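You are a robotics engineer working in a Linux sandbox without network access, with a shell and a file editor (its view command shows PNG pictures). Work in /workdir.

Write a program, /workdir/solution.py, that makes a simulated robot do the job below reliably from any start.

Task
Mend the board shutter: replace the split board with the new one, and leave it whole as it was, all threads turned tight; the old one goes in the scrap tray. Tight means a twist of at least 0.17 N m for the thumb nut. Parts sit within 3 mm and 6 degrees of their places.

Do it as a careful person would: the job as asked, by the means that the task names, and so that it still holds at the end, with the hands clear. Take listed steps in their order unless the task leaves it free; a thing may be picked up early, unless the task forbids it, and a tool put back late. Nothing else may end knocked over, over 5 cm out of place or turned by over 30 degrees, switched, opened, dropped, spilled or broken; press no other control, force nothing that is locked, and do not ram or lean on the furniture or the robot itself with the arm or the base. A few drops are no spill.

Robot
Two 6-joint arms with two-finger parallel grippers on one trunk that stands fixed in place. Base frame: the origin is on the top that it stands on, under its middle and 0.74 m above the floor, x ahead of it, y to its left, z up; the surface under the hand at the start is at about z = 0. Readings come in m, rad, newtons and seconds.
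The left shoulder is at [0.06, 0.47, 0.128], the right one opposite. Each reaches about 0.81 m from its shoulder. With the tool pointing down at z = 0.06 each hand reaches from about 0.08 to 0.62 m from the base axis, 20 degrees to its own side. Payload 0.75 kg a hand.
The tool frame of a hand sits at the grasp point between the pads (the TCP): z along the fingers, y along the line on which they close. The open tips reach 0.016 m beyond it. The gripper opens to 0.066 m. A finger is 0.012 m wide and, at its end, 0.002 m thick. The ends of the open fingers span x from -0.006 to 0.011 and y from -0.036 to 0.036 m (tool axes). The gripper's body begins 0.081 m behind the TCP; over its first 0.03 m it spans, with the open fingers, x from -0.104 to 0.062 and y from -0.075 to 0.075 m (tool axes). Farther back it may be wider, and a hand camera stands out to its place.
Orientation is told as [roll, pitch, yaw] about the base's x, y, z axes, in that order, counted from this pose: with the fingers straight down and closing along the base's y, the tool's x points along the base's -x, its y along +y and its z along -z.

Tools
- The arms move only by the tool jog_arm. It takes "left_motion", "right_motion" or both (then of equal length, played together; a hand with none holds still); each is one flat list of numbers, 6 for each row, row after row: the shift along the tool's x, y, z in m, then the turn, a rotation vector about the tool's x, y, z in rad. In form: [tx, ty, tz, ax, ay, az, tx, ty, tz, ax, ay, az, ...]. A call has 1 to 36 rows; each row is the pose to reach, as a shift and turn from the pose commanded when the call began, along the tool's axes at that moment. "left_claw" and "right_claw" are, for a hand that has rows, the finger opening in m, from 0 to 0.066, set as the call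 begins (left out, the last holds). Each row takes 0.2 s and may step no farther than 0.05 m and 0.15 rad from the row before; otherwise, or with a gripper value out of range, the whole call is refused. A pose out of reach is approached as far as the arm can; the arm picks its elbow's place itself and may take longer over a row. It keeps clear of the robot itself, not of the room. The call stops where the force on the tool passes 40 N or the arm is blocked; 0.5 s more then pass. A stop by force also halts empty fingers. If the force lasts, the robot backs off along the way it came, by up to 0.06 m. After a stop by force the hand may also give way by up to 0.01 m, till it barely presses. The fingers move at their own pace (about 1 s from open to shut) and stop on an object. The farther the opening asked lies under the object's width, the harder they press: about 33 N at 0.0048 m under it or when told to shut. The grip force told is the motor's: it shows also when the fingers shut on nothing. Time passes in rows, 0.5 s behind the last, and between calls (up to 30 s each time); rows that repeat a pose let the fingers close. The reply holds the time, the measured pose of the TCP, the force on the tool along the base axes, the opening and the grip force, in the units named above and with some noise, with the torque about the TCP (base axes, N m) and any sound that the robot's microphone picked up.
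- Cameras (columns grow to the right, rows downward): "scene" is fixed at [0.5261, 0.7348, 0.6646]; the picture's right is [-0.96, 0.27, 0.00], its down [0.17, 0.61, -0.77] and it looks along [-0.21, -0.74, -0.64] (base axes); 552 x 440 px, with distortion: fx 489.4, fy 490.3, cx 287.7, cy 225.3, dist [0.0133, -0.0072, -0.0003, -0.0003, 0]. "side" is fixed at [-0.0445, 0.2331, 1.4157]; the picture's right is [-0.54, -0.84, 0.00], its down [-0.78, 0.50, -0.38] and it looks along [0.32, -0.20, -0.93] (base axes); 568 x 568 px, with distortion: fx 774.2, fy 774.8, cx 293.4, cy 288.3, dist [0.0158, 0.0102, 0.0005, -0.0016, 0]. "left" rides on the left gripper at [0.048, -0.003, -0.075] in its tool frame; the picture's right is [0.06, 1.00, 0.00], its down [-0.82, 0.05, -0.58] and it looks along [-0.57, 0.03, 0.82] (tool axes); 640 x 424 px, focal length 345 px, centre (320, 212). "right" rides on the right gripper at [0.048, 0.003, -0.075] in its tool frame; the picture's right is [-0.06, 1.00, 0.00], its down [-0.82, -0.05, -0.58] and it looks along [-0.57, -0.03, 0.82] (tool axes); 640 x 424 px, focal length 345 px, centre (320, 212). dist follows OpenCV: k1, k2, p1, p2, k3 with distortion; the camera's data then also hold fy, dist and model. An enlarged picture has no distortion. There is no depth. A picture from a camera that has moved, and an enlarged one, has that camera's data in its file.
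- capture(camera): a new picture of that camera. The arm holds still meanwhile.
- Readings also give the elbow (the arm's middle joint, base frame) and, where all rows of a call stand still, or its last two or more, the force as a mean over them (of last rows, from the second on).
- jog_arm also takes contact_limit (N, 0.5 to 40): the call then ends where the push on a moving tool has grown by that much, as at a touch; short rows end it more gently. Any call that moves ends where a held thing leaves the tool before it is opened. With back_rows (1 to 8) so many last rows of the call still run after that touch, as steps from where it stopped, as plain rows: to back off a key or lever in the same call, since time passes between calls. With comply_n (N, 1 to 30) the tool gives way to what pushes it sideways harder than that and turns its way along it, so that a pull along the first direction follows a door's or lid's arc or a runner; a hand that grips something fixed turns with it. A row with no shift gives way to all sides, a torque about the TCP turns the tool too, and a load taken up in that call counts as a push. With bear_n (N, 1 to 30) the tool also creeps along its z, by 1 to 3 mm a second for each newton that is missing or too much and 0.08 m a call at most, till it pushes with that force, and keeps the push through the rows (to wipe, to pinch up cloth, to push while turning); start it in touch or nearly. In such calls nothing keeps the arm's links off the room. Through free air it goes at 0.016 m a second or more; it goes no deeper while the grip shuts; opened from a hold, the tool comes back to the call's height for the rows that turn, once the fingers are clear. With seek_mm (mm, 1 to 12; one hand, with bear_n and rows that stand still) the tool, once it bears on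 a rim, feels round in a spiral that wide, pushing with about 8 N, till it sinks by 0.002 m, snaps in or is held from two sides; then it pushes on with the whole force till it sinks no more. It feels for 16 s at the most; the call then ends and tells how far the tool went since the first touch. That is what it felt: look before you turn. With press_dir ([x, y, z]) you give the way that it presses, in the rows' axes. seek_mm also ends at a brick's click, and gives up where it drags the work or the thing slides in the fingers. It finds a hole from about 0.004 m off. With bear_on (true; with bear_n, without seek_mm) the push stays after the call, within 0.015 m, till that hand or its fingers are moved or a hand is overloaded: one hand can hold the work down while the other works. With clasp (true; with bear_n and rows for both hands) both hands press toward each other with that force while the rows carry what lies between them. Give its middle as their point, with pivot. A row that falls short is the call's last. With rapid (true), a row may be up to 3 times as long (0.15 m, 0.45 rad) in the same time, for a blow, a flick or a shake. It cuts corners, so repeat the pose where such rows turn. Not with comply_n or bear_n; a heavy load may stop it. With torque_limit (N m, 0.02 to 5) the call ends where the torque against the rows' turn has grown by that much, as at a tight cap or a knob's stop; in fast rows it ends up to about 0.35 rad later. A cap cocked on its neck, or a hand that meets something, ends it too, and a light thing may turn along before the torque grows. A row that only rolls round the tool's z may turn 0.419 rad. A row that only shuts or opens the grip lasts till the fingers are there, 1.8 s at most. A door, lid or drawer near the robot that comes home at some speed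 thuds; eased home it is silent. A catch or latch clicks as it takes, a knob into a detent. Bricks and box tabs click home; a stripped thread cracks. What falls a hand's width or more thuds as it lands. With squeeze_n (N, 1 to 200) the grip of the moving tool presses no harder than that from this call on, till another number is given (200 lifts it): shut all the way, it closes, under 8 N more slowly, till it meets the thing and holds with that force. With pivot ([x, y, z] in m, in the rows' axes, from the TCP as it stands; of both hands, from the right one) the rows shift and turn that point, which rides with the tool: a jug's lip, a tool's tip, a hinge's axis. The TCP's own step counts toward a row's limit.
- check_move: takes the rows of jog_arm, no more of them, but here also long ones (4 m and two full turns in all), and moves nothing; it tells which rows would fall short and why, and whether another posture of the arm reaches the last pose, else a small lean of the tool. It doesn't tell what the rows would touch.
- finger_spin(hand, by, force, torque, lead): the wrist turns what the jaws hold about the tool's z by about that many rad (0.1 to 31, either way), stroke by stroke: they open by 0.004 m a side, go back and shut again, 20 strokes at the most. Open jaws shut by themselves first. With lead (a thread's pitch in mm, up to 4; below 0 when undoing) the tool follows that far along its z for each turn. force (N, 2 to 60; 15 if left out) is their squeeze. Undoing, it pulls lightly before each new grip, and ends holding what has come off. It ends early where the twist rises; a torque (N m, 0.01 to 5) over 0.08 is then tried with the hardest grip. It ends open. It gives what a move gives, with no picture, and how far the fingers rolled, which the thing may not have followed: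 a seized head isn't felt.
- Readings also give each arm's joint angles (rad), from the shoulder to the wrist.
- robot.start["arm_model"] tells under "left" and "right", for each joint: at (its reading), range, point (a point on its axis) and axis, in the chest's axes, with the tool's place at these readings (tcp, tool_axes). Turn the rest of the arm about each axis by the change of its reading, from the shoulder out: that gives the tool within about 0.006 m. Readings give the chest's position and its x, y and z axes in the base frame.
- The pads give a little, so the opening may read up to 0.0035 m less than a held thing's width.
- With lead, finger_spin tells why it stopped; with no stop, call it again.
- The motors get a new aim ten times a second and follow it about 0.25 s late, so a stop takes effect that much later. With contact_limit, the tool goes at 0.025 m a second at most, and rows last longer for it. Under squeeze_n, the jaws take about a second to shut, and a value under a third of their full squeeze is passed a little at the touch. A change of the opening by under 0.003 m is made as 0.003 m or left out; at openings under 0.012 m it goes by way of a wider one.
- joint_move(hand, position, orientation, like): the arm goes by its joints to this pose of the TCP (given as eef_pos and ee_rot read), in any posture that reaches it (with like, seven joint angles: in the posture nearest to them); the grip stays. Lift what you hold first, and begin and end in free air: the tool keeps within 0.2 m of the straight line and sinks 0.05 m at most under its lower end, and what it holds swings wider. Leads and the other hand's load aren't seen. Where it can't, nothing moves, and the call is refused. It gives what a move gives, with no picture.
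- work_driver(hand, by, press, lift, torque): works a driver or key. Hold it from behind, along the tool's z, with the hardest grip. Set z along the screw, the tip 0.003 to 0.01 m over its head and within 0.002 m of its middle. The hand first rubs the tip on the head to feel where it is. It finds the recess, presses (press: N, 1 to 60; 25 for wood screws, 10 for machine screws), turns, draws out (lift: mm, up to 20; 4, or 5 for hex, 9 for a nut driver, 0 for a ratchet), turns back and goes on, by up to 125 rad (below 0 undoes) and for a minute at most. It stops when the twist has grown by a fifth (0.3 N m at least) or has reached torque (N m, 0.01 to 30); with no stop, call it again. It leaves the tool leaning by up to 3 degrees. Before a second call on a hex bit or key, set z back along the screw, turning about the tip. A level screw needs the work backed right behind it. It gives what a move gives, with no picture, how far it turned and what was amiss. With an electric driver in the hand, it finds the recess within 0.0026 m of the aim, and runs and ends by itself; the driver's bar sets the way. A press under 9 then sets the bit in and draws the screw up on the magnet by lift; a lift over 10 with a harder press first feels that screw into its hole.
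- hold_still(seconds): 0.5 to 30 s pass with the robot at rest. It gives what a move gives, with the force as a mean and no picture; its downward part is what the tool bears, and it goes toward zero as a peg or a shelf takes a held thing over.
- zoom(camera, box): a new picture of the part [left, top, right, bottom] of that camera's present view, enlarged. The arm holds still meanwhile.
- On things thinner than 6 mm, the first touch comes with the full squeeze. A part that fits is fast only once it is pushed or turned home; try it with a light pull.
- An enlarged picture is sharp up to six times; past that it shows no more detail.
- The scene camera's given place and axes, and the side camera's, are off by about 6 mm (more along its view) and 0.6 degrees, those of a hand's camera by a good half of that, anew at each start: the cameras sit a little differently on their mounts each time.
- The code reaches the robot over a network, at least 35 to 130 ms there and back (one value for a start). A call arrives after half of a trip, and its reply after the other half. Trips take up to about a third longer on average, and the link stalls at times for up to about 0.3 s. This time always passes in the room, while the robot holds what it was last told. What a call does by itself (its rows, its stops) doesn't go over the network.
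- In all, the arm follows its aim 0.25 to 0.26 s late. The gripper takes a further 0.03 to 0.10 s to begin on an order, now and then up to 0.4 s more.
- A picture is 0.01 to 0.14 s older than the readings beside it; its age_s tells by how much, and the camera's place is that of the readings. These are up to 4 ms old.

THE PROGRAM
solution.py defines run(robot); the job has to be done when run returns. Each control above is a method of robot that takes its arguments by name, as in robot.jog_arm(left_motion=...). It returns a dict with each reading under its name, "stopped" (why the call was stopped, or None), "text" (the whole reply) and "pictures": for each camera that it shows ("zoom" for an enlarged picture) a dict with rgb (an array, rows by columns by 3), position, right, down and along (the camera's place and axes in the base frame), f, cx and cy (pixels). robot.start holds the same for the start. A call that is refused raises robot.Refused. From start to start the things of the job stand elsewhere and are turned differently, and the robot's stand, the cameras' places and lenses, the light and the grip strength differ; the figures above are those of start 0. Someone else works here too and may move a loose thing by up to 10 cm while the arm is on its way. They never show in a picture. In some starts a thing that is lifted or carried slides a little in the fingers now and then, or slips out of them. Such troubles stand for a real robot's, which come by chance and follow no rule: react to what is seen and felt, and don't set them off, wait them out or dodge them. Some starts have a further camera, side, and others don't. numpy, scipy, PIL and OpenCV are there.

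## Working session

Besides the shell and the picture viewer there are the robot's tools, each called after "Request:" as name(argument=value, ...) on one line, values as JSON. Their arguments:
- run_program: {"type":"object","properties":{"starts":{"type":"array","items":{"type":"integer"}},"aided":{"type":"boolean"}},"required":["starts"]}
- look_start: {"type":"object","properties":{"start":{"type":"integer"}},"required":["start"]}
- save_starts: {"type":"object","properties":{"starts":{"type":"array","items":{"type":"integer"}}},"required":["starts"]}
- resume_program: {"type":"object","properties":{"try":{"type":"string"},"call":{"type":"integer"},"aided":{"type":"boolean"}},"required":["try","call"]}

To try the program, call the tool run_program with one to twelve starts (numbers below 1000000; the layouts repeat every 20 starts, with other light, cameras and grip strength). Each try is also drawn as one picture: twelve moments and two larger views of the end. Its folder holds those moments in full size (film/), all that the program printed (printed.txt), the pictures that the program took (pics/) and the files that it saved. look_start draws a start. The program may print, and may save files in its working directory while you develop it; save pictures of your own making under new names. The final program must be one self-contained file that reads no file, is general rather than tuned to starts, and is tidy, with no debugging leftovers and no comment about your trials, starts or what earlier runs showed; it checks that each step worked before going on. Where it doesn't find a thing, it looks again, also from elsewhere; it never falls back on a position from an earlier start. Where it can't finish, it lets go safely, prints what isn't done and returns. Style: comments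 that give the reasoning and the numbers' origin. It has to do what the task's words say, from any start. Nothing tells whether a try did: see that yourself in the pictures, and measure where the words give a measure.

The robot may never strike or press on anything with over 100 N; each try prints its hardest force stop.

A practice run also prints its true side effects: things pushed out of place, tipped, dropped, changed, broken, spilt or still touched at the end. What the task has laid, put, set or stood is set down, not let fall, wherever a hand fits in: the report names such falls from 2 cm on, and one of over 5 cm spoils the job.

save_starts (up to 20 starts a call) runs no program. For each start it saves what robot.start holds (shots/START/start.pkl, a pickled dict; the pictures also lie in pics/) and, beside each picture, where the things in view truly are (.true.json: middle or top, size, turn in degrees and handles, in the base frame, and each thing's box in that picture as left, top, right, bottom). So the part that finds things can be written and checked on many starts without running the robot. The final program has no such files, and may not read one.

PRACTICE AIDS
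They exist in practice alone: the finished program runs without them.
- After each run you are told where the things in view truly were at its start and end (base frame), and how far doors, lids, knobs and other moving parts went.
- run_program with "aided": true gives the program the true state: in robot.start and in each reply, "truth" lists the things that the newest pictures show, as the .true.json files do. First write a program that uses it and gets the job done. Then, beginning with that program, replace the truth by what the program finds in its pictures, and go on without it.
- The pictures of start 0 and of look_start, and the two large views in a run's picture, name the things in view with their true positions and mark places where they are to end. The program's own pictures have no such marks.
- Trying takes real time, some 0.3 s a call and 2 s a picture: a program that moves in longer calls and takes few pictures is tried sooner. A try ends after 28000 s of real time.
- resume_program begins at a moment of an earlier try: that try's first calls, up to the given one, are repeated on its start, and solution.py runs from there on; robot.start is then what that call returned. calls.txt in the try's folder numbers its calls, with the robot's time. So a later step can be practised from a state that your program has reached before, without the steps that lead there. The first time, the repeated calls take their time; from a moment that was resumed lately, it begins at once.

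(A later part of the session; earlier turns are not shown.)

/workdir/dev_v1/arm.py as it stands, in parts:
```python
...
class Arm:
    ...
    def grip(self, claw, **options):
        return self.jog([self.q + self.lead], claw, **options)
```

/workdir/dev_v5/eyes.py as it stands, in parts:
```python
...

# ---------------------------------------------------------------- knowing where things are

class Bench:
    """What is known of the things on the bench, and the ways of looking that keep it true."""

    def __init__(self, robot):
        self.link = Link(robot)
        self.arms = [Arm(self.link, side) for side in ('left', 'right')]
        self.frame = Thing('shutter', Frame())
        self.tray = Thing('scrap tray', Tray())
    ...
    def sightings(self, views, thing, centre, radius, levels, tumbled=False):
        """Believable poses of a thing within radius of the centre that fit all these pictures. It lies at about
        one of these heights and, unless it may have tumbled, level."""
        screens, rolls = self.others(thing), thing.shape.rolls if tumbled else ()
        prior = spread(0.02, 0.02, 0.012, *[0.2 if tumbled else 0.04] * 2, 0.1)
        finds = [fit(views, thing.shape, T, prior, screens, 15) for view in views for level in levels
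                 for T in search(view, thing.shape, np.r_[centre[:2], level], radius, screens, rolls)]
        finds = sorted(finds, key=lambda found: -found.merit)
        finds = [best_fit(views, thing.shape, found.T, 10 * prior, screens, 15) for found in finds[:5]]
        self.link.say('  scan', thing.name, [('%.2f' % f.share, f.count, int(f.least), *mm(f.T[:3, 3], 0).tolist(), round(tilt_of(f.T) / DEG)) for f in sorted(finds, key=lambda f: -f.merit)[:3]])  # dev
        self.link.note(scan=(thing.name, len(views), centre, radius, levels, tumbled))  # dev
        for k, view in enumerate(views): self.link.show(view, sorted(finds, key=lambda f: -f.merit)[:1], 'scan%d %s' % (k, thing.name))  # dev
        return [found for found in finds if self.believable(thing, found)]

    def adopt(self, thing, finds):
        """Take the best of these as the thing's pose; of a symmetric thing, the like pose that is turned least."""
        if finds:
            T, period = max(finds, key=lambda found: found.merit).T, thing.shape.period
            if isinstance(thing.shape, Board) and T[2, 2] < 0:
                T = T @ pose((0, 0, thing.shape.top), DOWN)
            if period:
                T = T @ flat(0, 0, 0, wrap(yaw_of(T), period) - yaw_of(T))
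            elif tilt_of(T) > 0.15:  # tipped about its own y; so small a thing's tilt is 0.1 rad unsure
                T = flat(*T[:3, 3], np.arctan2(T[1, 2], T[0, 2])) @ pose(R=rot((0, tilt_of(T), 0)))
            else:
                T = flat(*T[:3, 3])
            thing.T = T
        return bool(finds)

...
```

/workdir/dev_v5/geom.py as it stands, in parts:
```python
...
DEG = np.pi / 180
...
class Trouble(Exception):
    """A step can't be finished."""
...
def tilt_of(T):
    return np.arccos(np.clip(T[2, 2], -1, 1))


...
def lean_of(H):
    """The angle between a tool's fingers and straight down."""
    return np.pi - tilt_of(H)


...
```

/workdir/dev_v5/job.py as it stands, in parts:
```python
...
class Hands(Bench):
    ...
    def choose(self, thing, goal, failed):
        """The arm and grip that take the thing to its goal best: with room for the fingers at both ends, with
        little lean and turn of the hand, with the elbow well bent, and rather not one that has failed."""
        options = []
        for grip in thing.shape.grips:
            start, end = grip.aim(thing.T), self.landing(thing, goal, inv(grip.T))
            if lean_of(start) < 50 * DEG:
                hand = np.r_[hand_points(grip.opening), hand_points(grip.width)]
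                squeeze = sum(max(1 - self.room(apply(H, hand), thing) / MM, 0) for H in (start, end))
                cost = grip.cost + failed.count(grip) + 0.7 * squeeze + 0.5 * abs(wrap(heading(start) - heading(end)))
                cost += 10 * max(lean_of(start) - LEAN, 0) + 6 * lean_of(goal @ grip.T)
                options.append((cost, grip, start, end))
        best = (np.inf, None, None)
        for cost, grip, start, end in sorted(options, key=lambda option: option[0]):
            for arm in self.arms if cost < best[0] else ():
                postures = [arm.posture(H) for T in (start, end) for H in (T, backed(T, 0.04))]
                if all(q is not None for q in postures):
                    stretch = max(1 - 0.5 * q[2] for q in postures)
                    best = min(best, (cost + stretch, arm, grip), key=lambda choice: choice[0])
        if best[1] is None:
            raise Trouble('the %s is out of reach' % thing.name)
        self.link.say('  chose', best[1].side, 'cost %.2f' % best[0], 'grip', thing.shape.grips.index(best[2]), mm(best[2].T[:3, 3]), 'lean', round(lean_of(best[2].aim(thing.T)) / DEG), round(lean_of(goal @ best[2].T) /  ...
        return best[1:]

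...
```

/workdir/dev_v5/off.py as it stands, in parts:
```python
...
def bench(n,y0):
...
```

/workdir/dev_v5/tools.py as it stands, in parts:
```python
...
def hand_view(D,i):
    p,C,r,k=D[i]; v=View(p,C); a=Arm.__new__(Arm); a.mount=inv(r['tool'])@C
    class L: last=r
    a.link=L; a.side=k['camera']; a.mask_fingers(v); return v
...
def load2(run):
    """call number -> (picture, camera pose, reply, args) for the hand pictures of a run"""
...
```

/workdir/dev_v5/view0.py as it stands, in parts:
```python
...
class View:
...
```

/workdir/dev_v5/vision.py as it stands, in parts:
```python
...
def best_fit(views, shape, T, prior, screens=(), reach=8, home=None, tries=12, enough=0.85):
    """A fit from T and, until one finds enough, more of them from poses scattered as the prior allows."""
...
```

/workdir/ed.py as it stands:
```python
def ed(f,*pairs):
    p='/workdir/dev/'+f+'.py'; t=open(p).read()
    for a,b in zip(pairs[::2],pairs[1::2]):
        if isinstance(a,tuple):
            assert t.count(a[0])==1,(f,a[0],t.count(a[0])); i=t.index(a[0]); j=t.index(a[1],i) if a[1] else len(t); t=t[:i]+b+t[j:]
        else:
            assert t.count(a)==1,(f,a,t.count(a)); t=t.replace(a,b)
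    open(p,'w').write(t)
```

```bash
cd /workdir; sed -n 1,86p dev/job.py; sed -n 158,462p dev/job.py
```

```text
from dev.eyes import *


# ---------------------------------------------------------------- finding, taking and putting down

CLEARANCE = 0.013  # under a carried thing: a moving arm sags by up to 5 mm, and the tips may reach 4 mm lower
LEAN = 35 * DEG  # leaning farther, the gripper's body would hang as low as the fingers
SNAG = 12  # N; a growth of the push by this much is more than the joints' friction makes, so a thing has caught
TRIES = 8  # at moving one part, falls and all


class Hands(Bench):

    def rest_pose(self, arm):
        """Straight ahead of the shoulder, where the arm is out of the other's way and its elbow off the wall."""
        return arm.base @ tool_at(0.27, 0.44 * arm.sign, 0.2)

    def go(self, arm, H, claw=None):
        """Take the empty hand to H, with the other hand out of its way."""
        for other in self.arms:
            if other is not arm and not near(other.where(), self.rest_pose(other), 0.05, np.pi):
                self.fly(other, self.rest_pose(other))
        self.fly(arm, H, claw)

    def fly(self, arm, H, claw=None):
        """Go up, across 20 mm over the highest thing on the bench, and down to H."""
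        here = arm.where()
        if np.linalg.norm((H - here)[:2, 3]) < 0.008:
            return arm.move(H, 0.02, claw)
        top = max(thing.points(thing.T)[:, 2].max() for thing in self.others(None)) + 0.02
        # The joints turn evenly. So the hand swings round the shoulder instead of passing close by it, which would
        # throw the elbow out, and the wrist never turns the short way round through its stop.
        way = [arm.model(q) for q in np.linspace(arm.q, arm.joints(H), 5)]
        stops = [here] + [raised(T, max(top - apply(T, hand_points(OPEN))[:, 2].min(), 0)) for T in way] + [H]
        legs = zip(stops, stops[1:], (0.015, 0.035, 0.035, 0.035, 0.035, 0.02))
        arm.follow([T for leg in legs for T in between(*leg)], claw)

    def look_from(self, x, y, side=None):
        """A picture from as near to over that spot as the hand on its side (or on this one) gets with ease."""
        arm = self.arms[0 if (y if side is None else side) > 0.02 else 1]
        shifts = [(dx, dy) for dx in np.arange(-8, 5) * 0.025 for dy in np.arange(-6, 7) * 0.025]
        for dx, dy in sorted(shifts, key=np.linalg.norm):
            H = tool_at(x + dx, y + dy, 0.22)
            q = arm.posture(H)
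            # The elbow is neither stretched nor folded, and off the wall.
            if q is not None and 0.6 < q[2] < 2.15 and arm.elbow_out(q) < 0.015:
                self.go(arm, H, OPEN)
                break
        return arm, self.look(arm)

    def seek(self, thing, x, y):
        """Look for a thing round this spot, and tell whether it is there. A loose part may lie any way up, and it
        takes pictures from several sides to tell how."""
        loose = bool(thing.shape.rolls)
        # The camera looks ahead, so it stands short of the spot.
        stands = ((-0.1, -0.04), (-0.1, 0.04), (0, 0)) if loose else ((-0.03, 0),)
        arms, views = zip(*(self.look_from(x + dx, y + dy, y) for dx, dy in stands))
        levels = (0.016, BOARD_TOP) if loose else (JIG_TOP,)
        found = self.adopt(thing, self.sightings(views, thing, (x, y), 0.17, levels, loose))
        if found and thing in self.nuts:  # so small a thing has to show in an enlarged picture, too
            close = arms[-1].look_closer(thing.middle())
            self.link.note(cam=close.camera, tool=arms[-1].where(), things={t.name: t.T for t in self.others(None)})  # dev
            middle = thing.middle()
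            found = self.adopt(thing, self.sightings((*views, close), thing, middle, 0.02, [middle[2] - 0.01], loose))
        if found: self.link.say('FOUND', thing.name, mm(step_of(thing.T)))  # dev
        return found

    def find(self, thing):
        """Look for a thing round its last known place, and then all over the bench."""
        spots = [(x, y) for y in (0.32, 0.11, -0.11, -0.32) for x in (0.15, -0.06, -0.27)]
        if thing.T is not None:
            spots = [thing.T[:2, 3]] + sorted(spots, key=lambda spot: np.linalg.norm(thing.T[:2, 3] - spot))
        if not any(self.seek(thing, *spot) for spot in spots):
            raise Trouble('no picture shows the %s' % thing.name)

    def landing(self, thing, goal, hold):
        """The tool's pose that puts a thing with this hold at its goal. If it was taken lying on its side, that is
        too much of a lean; then it is turned part of the way, and rights itself when it is let go."""
        H = goal @ inv(hold)
        if lean_of(H) > LEAN:
            about = pose(apply(goal, (0, 0, thing.shape.top / 2)))
            H = about @ pose(R=rot(unit(np.cross(H[:3, 2], (0, 0, -1))) * (lean_of(H) - LEAN))) @ inv(about) @ H
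            H = raised(H, goal[2, 3] - thing.points(H @ hold)[:, 2].min())
        return H

    def choose(self, thing, goal, failed):
    def carry(self, arm, goal):
        """Carry the held thing to above its goal, slowly and low: if it slips, it neither falls far nor tumbles.
        A picture after each 12 rows tells whether it has slid. Where that doesn't show, or it has caught on
        something, it is carried higher."""
        snags = 0
        while snags < 3:
            clearance = CLEARANCE * (1 + snags + (not arm.hold_seen))
            path = self.low_way(arm, self.landing(arm.held, goal, arm.hold), clearance)
            leg = path if len(path) < 17 else path[:12]
            stopped = arm.follow(leg, contact_limit=SNAG)
            self.link.say('carried', arm.held.name, len(leg), 'of', len(path), mm(arm.where()[:3, 3]), arm.gap, arm.force.round(1))  # dev
            if leg is path and not stopped:
                self.look(arm)
                return
            self.watch(arm)
            snags += bool(stopped)
        raise Lost('the %s keeps catching on something' % arm.held.name)

    def let_go(self, arm):
        """Ease off, open the fingers and draw back."""
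        arm.held = None
        arm.jog([arm.q] * 2, arm.grasp.opening)
        arm.move(backed(arm.where(), 0.04), 0.008)
        self.shaken()

    def put_down(self, arm):
        """Lower what the fingers may still hold until something bears it, and let go."""
        for _ in range(15 if arm.held and arm.gap > 0.003 else 0):
            # The soft arm stays behind its aim where something holds it up. Friction alone does that for up to
            # 13 mm, but then no push shows.
            short = arm.where()[2, 3] - arm.model(arm.q + arm.lead)[2, 3]
            self.link.say('down', mm(arm.where()[:3, 3]), 'short', mm(short), arm.force.round(1))  # dev
            if short > (0.005 if arm.force[2] > 3 else 0.018) or self.link.last['stopped']:
                break
            arm.sink(0.004)
        arm.track()
        self.let_go(arm)

    def set_down(self, arm):
        """Carry the held thing to its resting place, and put it down there."""
        thing = arm.held
        self.carry(arm, thing.rest)
        arm.press(self.landing(thing, thing.rest, arm.hold), 0.003, 0.005, (0.0015,) * 3 + (0.015,) * 3)
        self.put_down(arm)
        thing.T = levelled(thing.T)


# ---------------------------------------------------------------- the job

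THREAD = 6.0 * 2 * np.pi  # a nut's turn from the thread's start to its seat: 6 mm at a pitch of 1 mm
NUT_FREE = STRAP_TOP + 0.006  # a nut's height there
FLAT = np.pi / 4  # the nut grips like an octagon, so the pads meet flats again after each eighth of a turn
STROKE = 7 * FLAT  # the most that the wrist's range allows
# Twists in N m as they read. 0.17 is asked; the wrist's friction adds up to 0.075, and a mean of three readings is
# 0.015 unsure. The aim lies higher, yet under the 0.4 at which the pads ride over the nut's corners.
TIGHT, TIGHT_AIM = 0.26, 0.30


class Job(Hands):

    def shift(self, thing, goal, deliver, done):
        """Take a part and deliver it, until a picture shows that this is done. One that slips is taken up anew."""
        for _ in range(TRIES):
            arm = self.approach(thing, goal())
            try:
                if self.on_stud(thing):
                    self.undo(arm, thing)
                else:
                    arm.set_fingers(0)
                    self.lift(arm, thing)
                deliver(arm)
                if not self.confirm(self.look(arm), thing):
                    self.link.say('NOT CONFIRMED', thing.name)  # dev
                    self.find(thing)
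            except Lost:
                self.link.say('LOST', thing.name, __import__('sys').exc_info()[1])  # dev
                self.put_down(arm)
                self.find(thing)
            if done(thing):
                return
        raise Trouble('the %s would not go where it belongs' % thing.name)

    # ---- putting a part aside

    def put_aside(self, thing):
        if thing.support in (self.tray, self.dish):  # they are loose, and may have been moved
            self.find(thing.support)
        self.shift(thing, lambda: thing.rest, self.set_down, self.lies_aside)

    def lies_aside(self, thing):
        if thing in self.nuts:
            return np.linalg.norm((thing.T - thing.rest)[:3, 3]) < 0.008 and tilt_of(thing.T) < 0.1
        if thing in self.straps and near(thing.T, thing.rest, 0.02, 0.15):
            return True
        if thing.support in (self.tray, self.dish):
            self.seek(thing.support, *thing.support.T[:2, 3])
        # The split board has to lie on the tray's floor, within its walls.
        extent = np.abs(apply(inv(self.tray.T), thing.points(thing.T)))
        self.link.say('in tray', mm(extent.max(0)))  # dev
        return thing is self.old and (extent < (0.051, 0.1925, 0.027)).all()

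    # ---- fitting a part over its pins

    def thread_on(self, arm, tips, depth):
        """Bring the held part down over its studs or dowels, whose tips stand at that height, at least so deep.
        The holes have about 0.9 mm of play, and the hand lands within some 0.6 mm; so it may take a few tries,
        and the later ones go round the place in rings. If none does it, or the part sits badly in the fingers, it
        is laid aside for a new grip."""
        thing = arm.held
        if self.sits_well(arm):
            self.carry(arm, thing.place)
        rings = [r * np.array((np.cos(a), np.sin(a))) for r in (0.0008, 0.0015) for a in np.arange(6) * 2.1 + r * 600]
        yaw = 0.05 if thing in self.nuts else 0.004
        for offset in [(0, 0)] * 3 + rings:
            if thing in self.nuts:
                close = arm.look_closer(thing.middle())
                self.measure_hold(arm, close)
                self.link.note(cam=close.camera, tool=arm.where()); self.link.show(close, close.fits, 'close')  # dev
            if not self.sits_well(arm) or np.linalg.norm((thing.T - thing.place)[:2, 3]) > 0.01:
                self.link.say('ODD hold')  # dev
                break
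            rim = pose((*offset, tips - thing.place[2, 3])) @ thing.place
            arm.press(rim @ inv(arm.hold), 0.003, 0.007, (0.0005, 0.0005, 0.001, 0.012, 0.012, yaw))
            arm.track()
            self.link.say('PRESSED', thing.name, 0, mm(step_of(inv(rim) @ thing.T)), arm.force.round(1))  # dev
            if thing.T[2, 3] > tips - depth - 0.001:
                arm.sink(0.005)
                arm.track()
                self.link.say('  sunk', mm(step_of(inv(rim) @ thing.T)), arm.force.round(1))  # dev
            self.check_grip(arm)
            self.shaken()
            if thing.T[2, 3] < tips - depth:
                return True
            arm.move(raised(rim, 0.008) @ inv(arm.hold), 0.005)
            self.look(arm)
        self.set_down(arm)
        return False

    def seat(self, arm):
        """Thread the held board or strap on, and push it down to its place."""
        thing = arm.held
        if self.thread_on(arm, DOWEL_TOP if thing is self.new else STUD_TOP, 0.003):
            goal = pose(np.r_[thing.T[:2, 3], thing.place[2, 3]], thing.place[:3, :3])
            arm.move(raised(goal, -0.003) @ inv(arm.hold), 0.004)
            self.link.say('seated', thing.name, mm(step_of(inv(thing.place) @ arm.where() @ arm.hold)), arm.force.round(1))  # dev
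            self.let_go(arm)
            thing.T = goal

    def in_place(self, thing):
        """The task allows 3 mm and 6 degrees; a part that isn't right down on its pins shows by a smaller tilt."""
        return near(thing.place, thing.T, 0.003, 3 * DEG)

    def fit_part(self, thing):
        self.shift(thing, lambda: thing.place, self.seat, self.in_place)

    # ---- the nuts

    def on_stud(self, thing):
        miss = np.abs(thing.T - thing.place)[:3, 3]
        return thing in self.nuts and (miss < (0.004, 0.004, 0.01)).all() and tilt_of(thing.T) < 0.2

    def regrip(self, arm, nut, twist):
        """Open, turn the wrist to this twist, and centre the hand on the nut again."""
        arm.roll(twist, arm.grasp.opening)
        x, y, z = arm.grasp.aim(nut.T)[:3, 3]
        arm.settle(tool_at(x, y, z, heading(arm.where())), (0.0015, 0.0015, 0.0015, 0.02, 0.02, 0.05), 2)

    def turn(self, arm, nut, twist, claw=None, **options):
        """Turn the nut by the wrist. It rises or sinks by 1 mm a turn, between the thread's ends."""
        before = arm.twist
        stopped = arm.roll(twist, claw, **options)['stopped']
        self.check_grip(arm)
        nut.turned += arm.twist - before
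        z = np.clip(nut.T[2, 3] - (arm.twist - before) / (2 * np.pi) * MM, STRAP_TOP, NUT_FREE)
        nut.T = flat(*nut.place[:2, 3], z)
        self.link.say('  stroke', 'turned %.2f' % nut.turned, mm(arm.where()[:3, 3] - nut.T[:3, 3]), arm.gap, arm.reading('ft_torque')[2], arm.force.round(1))  # dev
        return stopped

    def undo(self, arm, nut):
        """Turn a nut off its stud, with a stroke to spare, and lift it. The last stroke ends with the wrist as
        it began, for the nut must not be turned back while it could still catch the thread."""
        home = arm.twist
        nut.turned, nut.tight = THREAD, False
        while nut.turned + home - arm.twist > -0.9 * STROKE:
            if self.turn(arm, nut, -STROKE / 2, 0):
                raise Lost('the nut does not turn')
            self.regrip(arm, nut, STROKE / 2)
        self.turn(arm, nut, home, 0)
        self.lift(arm, nut)

    def screw_on(self, arm):
        """Set the held nut on its thread's start, and turn it down to its seat and tight."""
        nut = arm.held
        if not self.thread_on(arm, STUD_TOP, 0.0028):
            return
        home = arm.twist
        arm.held = None
        nut.T, nut.turned = raised(nut.place, NUT_FREE - STRAP_TOP), 0.0
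        self.turn(arm, nut, STROKE / 2, stride=0.3, touching=True)  # still pressing, so that the thread takes
        arm.jog([arm.q])
        while not nut.tight and nut.turned < THREAD + STROKE:
            self.regrip(arm, nut, arm.twist - FLAT * int((arm.twist + STROKE / 2 + 0.1) / FLAT))
            # A stop on torque comes 0.25 s late, so the last 1.2 rad before the seat are turned slowly.
            fast = np.clip(arm.twist + THREAD - 1.2 - nut.turned, arm.twist + 0.01, STROKE / 2)
            seated = self.turn(arm, nut, fast, 0, torque_limit=0.12)
            while not seated and arm.twist < STROKE / 2 - 0.1:
                seated = self.turn(arm, nut, min(arm.twist + 3, STROKE / 2), stride=0.1, torque_limit=0.08)
            if seated:
                self.tighten(arm, nut)
        self.regrip(arm, nut, home)
        arm.move(raised(arm.where(), 0.04), 0.01)
        self.shaken()

    def tighten(self, arm, nut):
        """Creep on until the twist is there. On its seat the nut gets there within 0.3 rad."""
        if arm.twist > 2.0:  # too near the wrist's stop
            self.regrip(arm, nut, arm.twist - 4 * FLAT)
            arm.set_fingers(0)
        before, felt = arm.twist, [0.0] * 3
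        trace = []  # dev
        while np.mean(felt[-3:]) < TIGHT_AIM and arm.twist + arm.lead[5] * arm.chain.spin < before + 0.8:
            arm.creep(0.05)
            self.check_grip(arm)
            felt.append(abs(arm.reading('ft_torque')[2]))
            trace.append((arm.twist * 1e3, arm.lead[5] * arm.chain.spin * 1e3, abs(arm.reading('ft_torque')[2]) * 1e3, arm.gap * 1e4, np.linalg.norm((arm.where() - nut.T)[:2, 3]) * 1e4))  # dev
        nut.tight = np.convolve(felt, np.ones(3) / 3).max() > TIGHT
        self.link.say('tight', nut.name, '\n', np.round(np.array(trace).T).astype(int))  # dev
        nut.turned += arm.twist - before
        arm.jog([arm.q])

    def screwed_down(self, nut):
        """Tight within a turn of where the seat should be, and seen there. A nut that binds sooner is cocked."""
        return nut.tight and nut.turned > THREAD - 2 * np.pi and np.linalg.norm((nut.T - nut.place)[:3, 3]) < 0.003

    def fit_nut(self, nut):
        self.shift(nut, lambda: nut.place, self.screw_on, self.screwed_down)

    # ---- from start to end

    def find_shutter(self):
        """Find the shutter to some 20 mm from the room's cameras or, failing that, from the hands'."""
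        for arm in self.arms:
            arm.move(self.rest_pose(arm), 0.035)
        for spot in (None, (0.25, 0.15), (0.25, -0.15), (0.35, 0.2), (0.35, -0.2)):
            if spot:
                arm = self.arms[spot[1] < 0]
                arm.move(tool_at(*spot, 0.28), 0.035)
                views = [arm.look()]
                arm.move(self.rest_pose(arm), 0.035)
            else:
                views = self.room_views()
            # The hands' cameras are up to 6 degrees off their readings, those of the room less than one.
            prior = spread(0.02, 0.02, 0.01, 0.07, 0.07, 0.1) if spot else spread(0.02, 0.02, 0.002, 0.01, 0.01, 0.1)
            finds = [fit([view], self.frame.shape, T, prior, (), 15 if spot else 4)
                     for view in views for T in search(view, self.frame.shape, np.array((0.35, 0, 0)), 0.3)]
            best = max(finds, key=lambda found: found.merit, default=None)
            if best: self.link.say('shutter', '%.2f' % best.share, best.count, mm(step_of(best.T)))  # dev
            if best and best.count > 100 and best.share > 0.4:  # the straps, not yet known, hide a third of it
                return flat(*best.T[:2, 3], 0, wrap(yaw_of(best.T), np.pi))
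        raise Trouble('the shutter is nowhere to be seen')

    def survey(self):
        """Find the shutter roughly, then exactly with each hand, and then the other things."""
        base = inv(self.find_shutter())
        for arm in self.arms:
            arm.base = base
            arm.doubt((0, 0, 0), (0.02, 0.02, 0.001), (0.001, 0.001, 0.02))
        self.frame.T, self.frame.shape = np.eye(4), NuttedFrame()
        for thing in [self.old] + self.straps:
            thing.T = thing.place
        views = []
        for arm in self.arms:
            pictures = (self.link.call('capture', camera=arm.side)['pictures'] for _ in range(3))
            if not (arm.find_mount(self.link.robot.start['pictures']) or any(map(arm.find_mount, pictures))):
                raise Trouble('the %s camera does not show its fingers' % arm.side)
            stands = ((-0.1, 0.07), (-0.05, 0.1), (-0.12, 0.13))
            if not any(self.look_from(x, y * arm.sign)[1].shows_shutter for x, y in stands):
                raise Trouble('the %s camera does not show the shutter' % arm.side)
            views += [self.look_from(x, y * arm.sign)[1] for x, y in ((0.13, 0.23), (-0.03, 0.3))]
        self.frame.shape = Frame()
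        for nut in self.nuts:
            nut.T = nut.place
        for thing, level in ((self.tray, JIG_TOP), (self.new, 0.024), (self.dish, JIG_TOP), (self.rests, JIG_TOP)):
            finds = [found for view in views for found in self.sightings([view], thing, (0.05, 0), 0.4, [level])]
            if not self.adopt(thing, finds):
                self.find(thing)
            self.link.say('found', thing.name, mm(step_of(thing.T)))  # dev
        self.new.spot = levelled(self.new.T)

    def steps(self):
        steps = [('find the shutter and its parts', self.survey)]
        steps += [('take off the ' + part.name, self.put_aside, part) for part in self.nuts + self.straps]
        steps += [('put the split board in the scrap tray', self.put_aside, self.old)]
        steps += [('fit the ' + part.name, self.fit_part, part) for part in [self.new] + self.straps[::-1]]
        return steps + [('fit and tighten the ' + nut.name, self.fit_nut, nut) for nut in self.nuts[::-1]]

    def withdraw(self, arm):
        """Put down what the hand may still hold, and take it clear of the work."""
        if arm.held:
            try:
                self.set_down(arm)
            except (Trouble, Lost):
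                self.put_down(arm)
        if self.frame.T is not None:
            self.fly(arm, self.rest_pose(arm), OPEN)
```

```bash
cd /workdir; grep -n "merit" dev/vision.py; grep -n "class Strap" -A32 dev/shapes.py; grep -n "class Nut(" -A40 dev/shapes.py; cat nut2.py
```

```text
219:    def merit(self):
298:        best = max(best, fit(views, shape, home @ nudge(step), prior, screens, reach, home), key=lambda f: f.merit)
87:class Strap:
88-    """The origin lies midway between the holes, x runs from the barrel to the arrow head."""
89-    top, period, weight = 0.004, 2 * np.pi, 3.0
90-    rolls = [(angle, 0, 0) for angle in (-1.5, -1.0, -0.5, 0.5, 1.0, 1.5, np.pi)]
91-    boxes = [box((-0.128, 0.106), 0.017, (0.0005, 0.005), 0.001), box((-0.128, -0.11), 0.015, (0.0005, 0.018), 0.001)]
92-    covers = [box((-0.127, -0.111), 0.014, (0.005, 0.015))]
93-    # Best taken about where it balances; there the tips can reach 4 mm under it, into the gap between two boards.
94-    grips = bar_grips(flat(0, 0, 0.002), 0.030, 0.004, -0.0325 + np.array((0, 4, -4, 9, -9, 16, -16)) * MM,
95-                      (0.008, 0.0055))
96-
97-    def outline(self, edges, eye, f):
98-        edges.rod(eye, (-0.119, -0.015, 0.009), (-0.119, 0.015, 0.009), 0.009, 'iron', 0.0003, 8)
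99-        edges.omit(blocked, eye, *box((-0.117, 0.1), 0.017, (-0.001, 0.005)))  # iron doesn't show against iron
100-        front, back = (self.top, 0) if eye[2] > self.top / 2 else (0, self.top)
101-        for s in (-1, 1):
102-            for a, b in (((-0.108, 0.015), (0.082, 0.015)), ((0.090, 0.0155), (0.104, 0.002))):
103-                a, b = np.multiply((a, b), (1, s))
104-                out = np.r_[unit(((a - b)[1] * s, (b - a)[0] * s)), 0]
105-                z, sigma = (back, 0.0003) if (eye[:2] - a) @ out[:2] > 0 else (front, 0.0001)
106-                edges.line((*a, z), (*b, z), out, 'iron', sigma)
107-        for x in (-STUD_X, STUD_X):
108-            edges.ring((x, 0, front), 0.0038, 'rim', 0.0002, 10)
109-
110-
111-class Nut:
112-    """A knurled head on a narrower collar."""
113-    top, period, weight = 0.016, 0, 0.5
114-    rolls = [(0, angle, 0) for angle in (0.7, np.pi / 2, 2.3, np.pi)]
115-    boxes, covers = [box(0.0125, 0.0125, (0.0005, 0.016), 0.001)], ()
116-    grips = [Grip(pose((0, 0, 0.01), rot((0, pitch * DEG, 0))) @ tool_at(0, 0, z), 0.0235, rank, spin * DEG)
117-             for pitch in (0, 30, -30, 60, -60, 90, -90, 120, -120, 142, -142)
118-             for spin in range(0, 360, 45) for rank, z in enumerate((0.0095, 0.0125))]
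119-
from dev.off import *
import dev.arm; dev.arm.mm=mm
def meets_rod(eye,X,low,high,r):
    d=X-eye
    t=np.sort(np.outer((low-eye[2],high-eye[2]),1/(d[:,2]+1e-12)),0)
    nearest=np.clip(-(d[:,:2]@eye[:2])/((d[:,:2]**2).sum(1)+1e-12),*t)
    return np.linalg.norm(eye[:2]+nearest[:,None]*d[:,:2],axis=1)<r
class N2(Nut):
    def __init__(s,R=.0123,a=.0055,b=.0158,r=.0077,z0=0,h=.00333): s.p=(R,a,b,r,z0,h)
    def outline(s,edges,eye,f):
        R,a,b,r,z0,h=s.p
        parts=[(a,b,R),(z0,a,r)]
        for (lo,hi,rr),(l2,h2,r2) in (parts,parts[::-1]):
            e=Edges(); e.rod(eye,(0,0,lo),(0,0,hi),rr,'gold',0.00015)
            for row in e.rows:
                keep=~meets_rod(eye,row[0],l2,h2,r2+0.0003)
                if keep.any(): edges.add(row[0][keep],row[1][keep],row[2][keep],'gold',row[4][0])
class N3(Nut):
    def __init__(s,R=.0125,a=.0048,b=.016,r=.0077,bev=.001,hole=True): s.p=(R,a,b,r,bev); s.hole=hole
    def outline(s,edges,eye,f):
        R,a,b,r,bev=s.p
        parts=[(a,b,R),(0,a,r)]
        for (lo,hi,rr),(l2,h2,r2) in (parts,parts[::-1]):
            e=Edges(); e.rod(eye,(0,0,lo),(0,0,hi),rr,'gold',0.00015)
            for X,along,out,kind,sigma,_ in e.rows:
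                if abs(X[:,2]-b).max()<1e-6:
                    n=unit(np.cross(along,eye-X)); n*=np.sign((n*(out+(0,0,1))).sum(1))[:,None]
                    X=X+bev*(n-out-(0,0,1))
                keep=~meets_rod(eye,X,l2,h2,r2+0.0003)
                if keep.any(): edges.add(X[keep],along[keep],out[keep],'gold',sigma[0])
        if s.hole and not -0.03 < eye[2] < 0.046:
            edges.ring((0, 0, s.top * (eye[2] > 0)), 0.00333, 'dark', 0.0001)
NEW=lambda: N3(.0124,.005,.016,.0079,.0012)
```

```bash
cd /workdir; grep -n "scan\|FOUND\|chose\|LOST" runs/032_start52/out.txt | cut -c1-220 | head -30; echo; grep -n "scan\|FOUND\|chose\|LOST" runs/035_start60/out.txt | cut -c1-220 | head -30
```

```text
14:27 t1090   scan near right nut [('0.96', 149, 62, -73.0, -79.0, 55.0, 90), ('0.96', 149, 62, -73.0, -79.0, 55.0, 90), ('0.95', 148, 62, -73.0, -79.0, 55.0, 90)]
15:28 t1090   scan near right nut [('0.88', 182, 73, -73.0, -78.0, 56.0, 91), ('0.88', 182, 73, -73.0, -78.0, 56.0, 91), ('0.88', 181, 72, -73.0, -78.0, 56.0, 91)]
16:28 t1090 FOUND near right nut [  -72.9   -78.4    55.6 -1288.1  1175.9  1267.9]
17:28 t1090   chose right cost 7.04 grip 120 [8.2 0.  5.3] lean 29 60 room 5.9
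35:52 t1141   scan near right nut [('0.98', 153, 71, -72.0, -62.0, 60.0, 177), ('0.98', 153, 71, -72.0, -62.0, 60.0, 177), ('0.98', 153, 71, -72.0, -62.0, 60.0, 177)]
36:53 t1141   scan near right nut [('0.94', 195, 90, -72.0, -61.0, 59.0, 179), ('0.94', 195, 90, -72.0, -61.0, 59.0, 178), ('0.94', 195, 90, -72.0, -61.0, 59.0, 178)]
37:53 t1141 FOUND near right nut [ -71.9  -61.1   59.  2931.2 1107.   -33.7]
39:53 t1141   chose right cost 16.99 grip 175 [-7.7  0.   0.1] lean 37 142 room 1.9
45:61 t1170   scan near right nut [('0.96', 150, 70, -72.0, -61.0, 59.0, 178), ('0.96', 150, 70, -72.0, -61.0, 59.0, 178), ('0.96', 150, 70, -72.0, -61.0, 59.0, 178)]
46:62 t1170   scan near right nut [('0.96', 200, 91, -72.0, -61.0, 59.0, 180), ('0.96', 200, 91, -72.0, -61.0, 59.0, 180), ('0.96', 200, 91, -72.0, -61.0, 59.0, 180)]
47:62 t1170 FOUND near right nut [  -72.4   -61.3    59.3 -2985.1   977.6     2.5]
48:62 t1170   chose right cost 16.62 grip 170 [-5.8  0.   2.5] lean 38 142 room 0.2
54:70 t1199   scan near right nut [('0.96', 149, 70, -72.0, -62.0, 60.0, 177), ('0.96', 149, 70, -72.0, -62.0, 60.0, 177), ('0.96', 149, 70, -72.0, -62.0, 60.0, 177)]
55:71 t1199   scan near right nut [('0.78', 163, 79, -73.0, -62.0, 60.0, 175), ('0.78', 163, 79, -73.0, -62.0, 60.0, 175), ('0.78', 163, 79, -73.0, -62.0, 60.0, 175)]
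56:71 t1199 FOUND near right nut [  -73.1   -62.1    60.1 -1680.3  2565.1    74.6]
57:71 t1199   chose right cost 16.01 grip 160 [-5.8  0.   2.5] lean 33 142 room 0.9
80:96 t1253   scan near right nut [('0.87', 80, 34, -170.0, -50.0, 20.0, 175), ('0.87', 79, 35, -169.0, -50.0, 1.0, 4), ('0.87', 79, 34, -169.0, -50.0, 1.0, 4)]
81:97 t1253   scan near right nut [('0.88', 80, 36, -169.0, -50.0, 1.0, 4), ('0.88', 80, 36, -169.0, -50.0, 1.0, 4), ('0.87', 80, 34, -170.0, -50.0, 20.0, 175)]
82:97 t1253 FOUND near right nut [-168.5  -50.1    0.7    0.     0.     0. ]
83:97 t1253   chose right cost 0.05 grip 0 [ 0.   0.  19.5] lean 0 0 room 4.2

14:27 t603   scan right strap [('0.92', 250, 30, 16.0, -252.0, 31.0, 178), ('0.92', 248, 29, 16.0, -252.0, 31.0, 178), ('0.92', 248, 29, 16.0, -252.0, 27.0, 1)]
15:27 t603 FOUND right strap [   15.9  -252.     30.9 -3115.3   -11.4    23.4]
18:29 t624   scan nut dish [('1.00', 36, 14, -0.0, -309.0, 11.0, 0), ('1.00', 36, 14, -0.0, -309.0, 12.0, 0), ('0.05', 16, 0, 36.0, -309.0, 13.0, 0)]
20:31 t627   scan nut dish [('1.00', 64, 24, 2.0, -308.0, 10.0, 0), ('1.00', 64, 24, 2.0, -308.0, 10.0, 0), ('0.39', 49, 12, 2.0, -331.0, 10.0, 0)]
21:31 t627 FOUND nut dish [   1.8 -308.4   10.3   -2.8    2.2   -3.6]
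22:31 t627   chose right cost 19.34 grip 28 [-32.5  -0.   -8. ] lean 2 180 room 10.5
```

```bash
cd /workdir; sed -n 205,300p dev/vision.py; cat dev/off.py; cat dev/tools.py | head -60
```

```text
    between_ends = np.sort(np.outer((low - eye[2], high - eye[2]), 1 / d[:, 2]), 0)
    nearest = np.clip(-(d[:, :2] @ eye[:2]) / (d[:, :2] ** 2).sum(1), *between_ends)
    return np.linalg.norm(eye[:2] + nearest[:, None] * d[:, :2], axis=1) < r


class Fit:
    """A shape's pose, the information (inverse covariance) of a step in its own axes, and how many of the edge
    points that ought to show were found: their count, their share, the count of those that fix it in the weaker
    of its two level directions, and the count of those with a colour inside that the thing can't have."""

    def __init__(self, T, info, count=0, share=0.0, least=0, stained=0):
        self.T, self.info, self.count, self.share, self.least, self.stained = T, info, count, share, least, stained

    @property
    def merit(self):
        return self.count * self.share ** 2


def match(view, T, shape, screens, reach):
    """Pair the shape's visible edge points, at pose T, with edges in the picture."""
    M = inv(view.camera) @ T
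    eye = inv(M)[:3, 3]
    X, along, out, kinds, sigma, group = outline(shape, eye, view.f)
    Y = apply(M, X)
    ok = view.sees(Y)
    for S, boxes in [(np.eye(4), shape.covers)] + [(inv(s.T) @ T, s.shape.boxes) for s in screens]:
        for lo, hi in boxes:
            ok &= ~blocked(apply(S, eye), apply(S, X), lo, hi)
    X, along, out, kinds, sigma, group, Y = (a[ok] for a in (X, along, out, kinds, sigma, group, Y))
    if len(X) < 6:
        return None
    # Paint seen against the same paint may make no edge at all.
    faint = np.zeros(len(X), bool)
    for screen in screens:
        S = inv(screen.T) @ T
        for lo, hi in getattr(screen.shape, 'painted', ()):
            faint |= (kinds == 'paint') & blocked(apply(S, eye), apply(S, 3 * X - 2 * eye), lo, hi)
    uv = view.project(Y)
    t = unit(view.project(apply(M, X + 1e-4 * along)) - uv)
    normal = np.c_[t[:, 1], -t[:, 0]]
    normal *= np.sign(((view.project(apply(M, X + 1e-4 * out)) - uv) * normal).sum(1))[:, None]
    d, found = view.find_edges(uv, normal, kinds, reach)
    # An edge is good to 0.3 px plus its model's error, and counts as three independent points at most.
    px = np.hypot(0.3, sigma * view.f / Y[:, 2])
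    crowd = np.maximum(np.bincount(group)[group] / 3, 1)
    inside = view.sample(uv - 5 * normal)
    stained = np.any([(kinds == kind) & ~fits(inside) for kind, fits in SURFACES.items()], 0)
    stained &= (kinds != 'gold') | (glare(inside) < 20)
    return (view, X, uv + d[:, None] * normal, normal), (out, found, px, crowd, stained, faint)


def misses(T, view, X, target, normal):
    """By how many pixels each point X misses its edge, followed by the change of that with a step of T."""
    M = inv(view.camera) @ T
    Y = apply(M, X)
    g = view.f / Y[:, 2:] * np.c_[normal, -(normal * Y[:, :2]).sum(1) / Y[:, 2]] @ M[:3, :3]
    return np.c_[((view.project(Y) - target) * normal).sum(1), g, np.cross(X, g)]


def fit(views, shape, T, prior, screens=(), reach=8, home=None):
    """Refine a shape's pose T by its edges, looking reach pixels far at first. prior is the information of a step
    from home (T, if left out); screens are things that may hide it."""
    home = T if home is None else home
    reaches = [r for r in (40, 25, 15, 8, 4) if r <= reach] + [2.5, 2.5]
    for reach in reaches:
        matches = [pairs for pairs in (match(view, T, shape, screens, reach) for view in views) if pairs]
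        if not matches:
            return Fit(home, np.zeros((6, 6)))
        out, found, px, crowd, stained, faint = map(np.concatenate, zip(*(facts for _, facts in matches)))
        scale = np.maximum(px, reach / 4)
        for _ in range(4):
            rows = np.concatenate([misses(T, *pairs) for pairs, _ in matches])
            r, J = rows[:, 0], rows[:, 1:]
            w = found / (1 + (r / (1.5 * scale)) ** 2) ** 2 / (scale ** 2 * crowd)
            info = J.T @ (J * w[:, None])
            T = T @ nudge(-np.linalg.solve(info + prior, J.T @ (w * r) + prior @ step_of(inv(home) @ T)))
    good = found & (np.abs(r) < np.maximum(1.2, 2 * px))
    # A long thing that has slid along itself still matches most of its outline, so each way is judged by itself.
    due = good | ~faint
    facing = out[:, :2] ** 2
    share = min(good.sum() / max(due.sum(), 1), 1.15 * ((good @ facing + 1) / (due @ facing + 1.5)).min())
    result = Fit(T, info, int(good.sum()), share, (good @ facing).min(), stained[good].sum())
    result.debug = {id(p[0]): (p[0].project(apply(inv(p[0].camera) @ T, p[1])), p[2], g) for (p, _), g in zip(matches, np.split(good, np.cumsum([len(p[1]) for p, _ in matches])))}  # dev
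    return result


def best_fit(views, shape, T, prior, screens=(), reach=8, home=None, tries=12, enough=0.85):
    """A fit from T and, until one finds enough, more of them from poses scattered as the prior allows."""
    home = T if home is None else home
    best = fit(views, shape, T, prior, screens, reach, home)
    for step in np.random.default_rng(0).multivariate_normal(np.zeros(6), np.linalg.inv(prior), tries):
        if best.share > enough:
            break
        best = max(best, fit(views, shape, home @ nudge(step), prior, screens, reach, home), key=lambda f: f.merit)
    return best

"""offline helpers"""
from dev.job import *
from dev.tools import load2, hand_view, draw
from mont import mont
import pickle,time,io
class FakeRobot:
    def __init__(s,n): s.start=pickle.load(open(f'/workdir/shots/{n%20}/start.pkl','rb'))
def bench(n,y0):
    import os; cwd=os.getcwd(); os.chdir('/tmp/dry'); job=Job(FakeRobot(n)); os.chdir(cwd)
    job.link.say=lambda *a: print(*a); job.link.show=lambda *a: None
    for a in job.arms: a.base=inv(flat(0.3,y0))
    job.frame.T=np.eye(4)
    for t in [job.old]+job.straps+job.nuts: t.T=t.place
    job.tray.T=flat(.17,.235,.012); job.dish.T=flat(0,-.31,.012); job.rests.T=flat(0,.325,.012); job.new.T=job.new.spot=flat(.171,-.22,.024)
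    return job
import pickle
from dev.vision import *
from mont import mont
def draw(view,fits,scale=1.5,gain=1.0):
    im=cv2.resize((np.clip((view.img/255)**0.7*gain,0,1)*255).astype(np.uint8)[:,:,::-1],None,fx=scale,fy=scale,interpolation=cv2.INTER_CUBIC)
    for F in fits:
        if not hasattr(F,'debug'): continue
        if id(view) not in F.debug: continue
        for u,ok in zip(F.debug[id(view)][0],F.debug[id(view)][2]):
            cv2.circle(im,tuple(int(x) for x in ((u+.5)*scale-.5)*16),20,(255,255,0) if ok else (0,0,255),-1,cv2.LINE_AA,4)
    return im
def read_pose(r,h): return pose(r[h+'_eef_pos'],Rotation.from_euler('xyz',r[h+'_ee_rot']).as_matrix()@DOWN)
def cam_pose(p):
    u,_,vt=np.linalg.svd(np.c_[p['right'],p['down'],p['along']]); return pose(p['position'],u@vt)
def load(run):
    log=pickle.load(open(f'runs/{run}/log.pkl','rb')); out={}
    for i,(n,k,r) in enumerate(log):
        if i and r['pictures'] and 'cam' in r: out[i]=(list(r['pictures'].values())[0],r['cam'],r,k)
    return out
def ortho_img(pic,C,z,x0,x1,y0,y1,res,grid=.01,gain=1.):
    v=View(pic,C); X,Y=np.meshgrid(np.arange(x0,x1,res),np.arange(y1,y0,-res))
    uv=v.project(apply(inv(C),np.stack([X,Y,0*X+z],-1)))
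    im=cv2.remap(v.img,uv.astype(np.float32),None,cv2.INTER_CUBIC); im=(np.clip(np.maximum(im/255,0)**.7*gain,0,1)*255).astype(np.uint8)[:,:,::-1].copy()
    o=im.copy()
    for x in np.arange(np.ceil(x0/grid),x1/grid):
        u=int(round((x*grid-x0)/res)); cv2.line(o,(u,0),(u,9999),(255,255,0),1)
        if x%2==0: cv2.putText(im,'%d'%round(x*grid*1e3),(u-10,12),0,.4,(255,255,255))
    for y in np.arange(np.ceil(y0/grid),y1/grid):
        u=int(round((y1-y*grid)/res)); cv2.line(o,(0,u),(9999,u),(255,255,0),1)
        if y%2==0: cv2.putText(im,'%d'%round(y*grid*1e3),(0,u+4),0,.4,(255,255,255))
    return cv2.addWeighted(im,.8,o,.2,0)

from dev.arm import *
def hand_view(D,i):
    p,C,r,k=D[i]; v=View(p,C); a=Arm.__new__(Arm); a.mount=inv(r['tool'])@C
    class L: last=r
    a.link=L; a.side=k['camera']; a.mask_fingers(v); return v
np.set_printoptions(suppress=True,linewidth=200)
def mm(v,d=1): return np.round(np.asarray(v)*1e3,d)
def sig(F,prior): return mm(np.sqrt(np.diag(np.linalg.inv(F.info+prior))),2)
import glob
def load2(run):
    """call number -> (picture, camera pose, reply, args) for the hand pictures of a run"""
    log=pickle.load(open(f'runs/{run}/log.pkl','rb')); out={}
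    files=sorted((f for f in glob.glob(f'runs/{run}/pics/*.png') if not f.split('/')[-1].startswith('000')),key=lambda f:int(f.split('/')[-1].split('_')[0]))
    files=files[len(files)-sum(len(x[2]['pictures']) for x in log):]
    k=0
    for i,(n,a,r) in enumerate(log):
        for c,p in r['pictures'].items():
            f=files[k]; k+=1
            assert c in f,(c,f)
            if 'cam' in r: out[i+1]=(Lazy(p,f),r['cam'],r,a)
    return out,log
class Lazy(dict):
    def __init__(s,p,f): dict.__init__(s,p); s.f=f
    def __missing__(s,k): return cv2.imread(s.f)[:,:,::-1]
```

```bash
cd /workdir; cat > /tmp/a.py <<'E'
from ed import ed
ed('eyes',
"""# ---------------------------------------------------------------- knowing where things are

""",
"""# ---------------------------------------------------------------- knowing where things are

def ranked(finds):
    \"\"\"The best fit first. A flat thing looks much the same from below, but a low fall seldom turns it over; so a
    pose counts for less the more it is tilted, by an eighth when it is upside down.\"\"\"
    return sorted(finds, key=lambda found: found.merit * (1 - tilt_of(found.T) / np.pi / 8), reverse=True)


""",
"""        finds = sorted(finds, key=lambda found: -found.merit)
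        finds = [best_fit(views, thing.shape, found.T, 10 * prior, screens, 15) for found in finds[:5]]
""",
"""        finds = [best_fit(views, thing.shape, found.T, 10 * prior, screens, 15) for found in ranked(finds)[:5]]
""",
"max(finds, key=lambda found: found.merit).T, thing.shape.period","ranked(finds)[0].T, thing.shape.period",
"round(tilt_of(f.T) / DEG)) for f in sorted(finds, key=lambda f: -f.merit)[:3]])","round(tilt_of(f.T) / DEG)) for f in ranked(finds)[:3]])")
ed('job',
"            if lean_of(start) < 50 * DEG:\n",
"            # A part that is taken exactly upside down can't be turned back by leaning the hand.\n            if lean_of(start) < 50 * DEG and lean_of(goal @ grip.T) < 150 * DEG:\n",
"raise Trouble('the %s is out of reach' % thing.name)","raise Trouble('no hand can take the %s as it lies' % thing.name)")
E
python3 - < /tmp/a.py
cat > /tmp/a.py <<'E'
from dev.off import *
import dev.eyes, dev.arm; dev.eyes.mm=mm; dev.arm.mm=mm
for run,n,y0 in (('032_start52',52,-0.055),('031_start52',52,-0.055),('035_start60',60,-0.055)):
    D,log=load2(run)
    job=bench(n,y0); job.link.note=lambda **k:None
    keys=sorted(D)
    for i in keys:
        r=D[i][2]
        if 'scan' not in r: continue
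        name,nv,centre,radius,levels,tumbled=r['scan']
        if not tumbled: continue
        ks=[k for k in keys if k<=i][-nv:]
        views=[hand_view(D,k) if D[k][3].get('box') is None else View(D[k][0],D[k][1]) for k in ks]
        things={t.name:t for t in [job.frame,job.old,job.new,job.tray,job.dish,job.rests]+job.straps+job.nuts}
        for k,T in r['things'].items(): things[k].T=T
        print(run,i,nv,end=' ')
        f=job.sightings(views,things[name],centre,radius,levels,tumbled)
E
time python3 - < /tmp/a.py 2>&1 | cut -c1-230
```

```text
032_start52 27 3   scan near right nut [('0.96', 153, 65, -73.0, -79.0, 55.0, 90), ('0.95', 152, 66, -73.0, -79.0, 55.0, 90), ('0.95', 152, 65, -73.0, -79.0, 55.0, 90)]
032_start52 28 4   scan near right nut [('0.87', 184, 77, -73.0, -78.0, 55.0, 90), ('0.87', 184, 77, -73.0, -78.0, 55.0, 90), ('0.87', 184, 76, -73.0, -78.0, 55.0, 91)]
032_start52 52 3   scan near right nut [('0.98', 153, 71, -72.0, -62.0, 60.0, 177), ('0.98', 153, 71, -72.0, -62.0, 60.0, 177), ('0.98', 153, 71, -72.0, -62.0, 60.0, 177)]
032_start52 53 4   scan near right nut [('0.94', 196, 91, -72.0, -61.0, 59.0, 179), ('0.94', 196, 91, -72.0, -61.0, 59.0, 179), ('0.94', 196, 91, -72.0, -61.0, 59.0, 179)]
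032_start52 61 3   scan near right nut [('0.96', 150, 70, -72.0, -61.0, 59.0, 178), ('0.96', 150, 70, -72.0, -61.0, 59.0, 178), ('0.96', 149, 70, -72.0, -61.0, 60.0, 178)]
032_start52 62 4   scan near right nut [('0.96', 200, 91, -72.0, -61.0, 59.0, 180), ('0.96', 200, 91, -72.0, -61.0, 59.0, 180), ('0.96', 200, 91, -72.0, -61.0, 59.0, 180)]
032_start52 70 3   scan near right nut [('0.96', 149, 70, -72.0, -62.0, 60.0, 177), ('0.96', 149, 70, -72.0, -62.0, 60.0, 177), ('0.96', 149, 70, -72.0, -62.0, 60.0, 177)]
032_start52 71 4   scan near right nut [('0.78', 163, 80, -73.0, -62.0, 60.0, 175), ('0.78', 163, 79, -73.0, -62.0, 60.0, 175), ('0.78', 163, 79, -73.0, -62.0, 60.0, 175)]
032_start52 96 3   scan near right nut [('0.88', 91, 43, -168.0, -51.0, -3.0, 3), ('0.88', 91, 43, -168.0, -51.0, -3.0, 3), ('0.87', 90, 42, -168.0, -51.0, -3.0, 3)]
032_start52 97 4   scan near right nut [('0.87', 90, 42, -168.0, -51.0, -3.0, 3), ('0.86', 89, 41, -168.0, -51.0, -3.0, 2), ('0.86', 89, 41, -168.0, -51.0, -3.0, 2)]
031_start52 27 3   scan near right nut [('0.91', 145, 62, -73.0, -78.0, 56.0, 90), ('0.90', 144, 62, -73.0, -78.0, 56.0, 90), ('0.90', 144, 62, -73.0, -78.0, 56.0, 90)]
031_start52 28 4   scan near right nut [('0.92', 195, 82, -73.0, -78.0, 56.0, 90), ('0.91', 193, 82, -73.0, -78.0, 56.0, 90), ('0.91', 192, 82, -73.0, -78.0, 56.0, 90)]
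031_start52 55 3   scan near right nut [('0.83', 129, 63, -65.0, -61.0, 45.0, 3), ('0.83', 129, 63, -65.0, -61.0, 45.0, 3), ('0.82', 128, 63, -65.0, -61.0, 45.0, 3)]
031_start52 56 4   scan near right nut [('0.86', 178, 85, -65.0, -60.0, 44.0, 2), ('0.86', 178, 85, -65.0, -60.0, 44.0, 2), ('0.85', 177, 85, -65.0, -61.0, 45.0, 1)]
035_start60 27 3   scan right strap [('0.92', 248, 29, 16.0, -252.0, 27.0, 1), ('0.91', 246, 29, 16.0, -252.0, 27.0, 1), ('0.91', 246, 30, 16.0, -252.0, 27.0, 3)]
real	1m50.794s
user	1m50.439s
sys	0m0.272s
```

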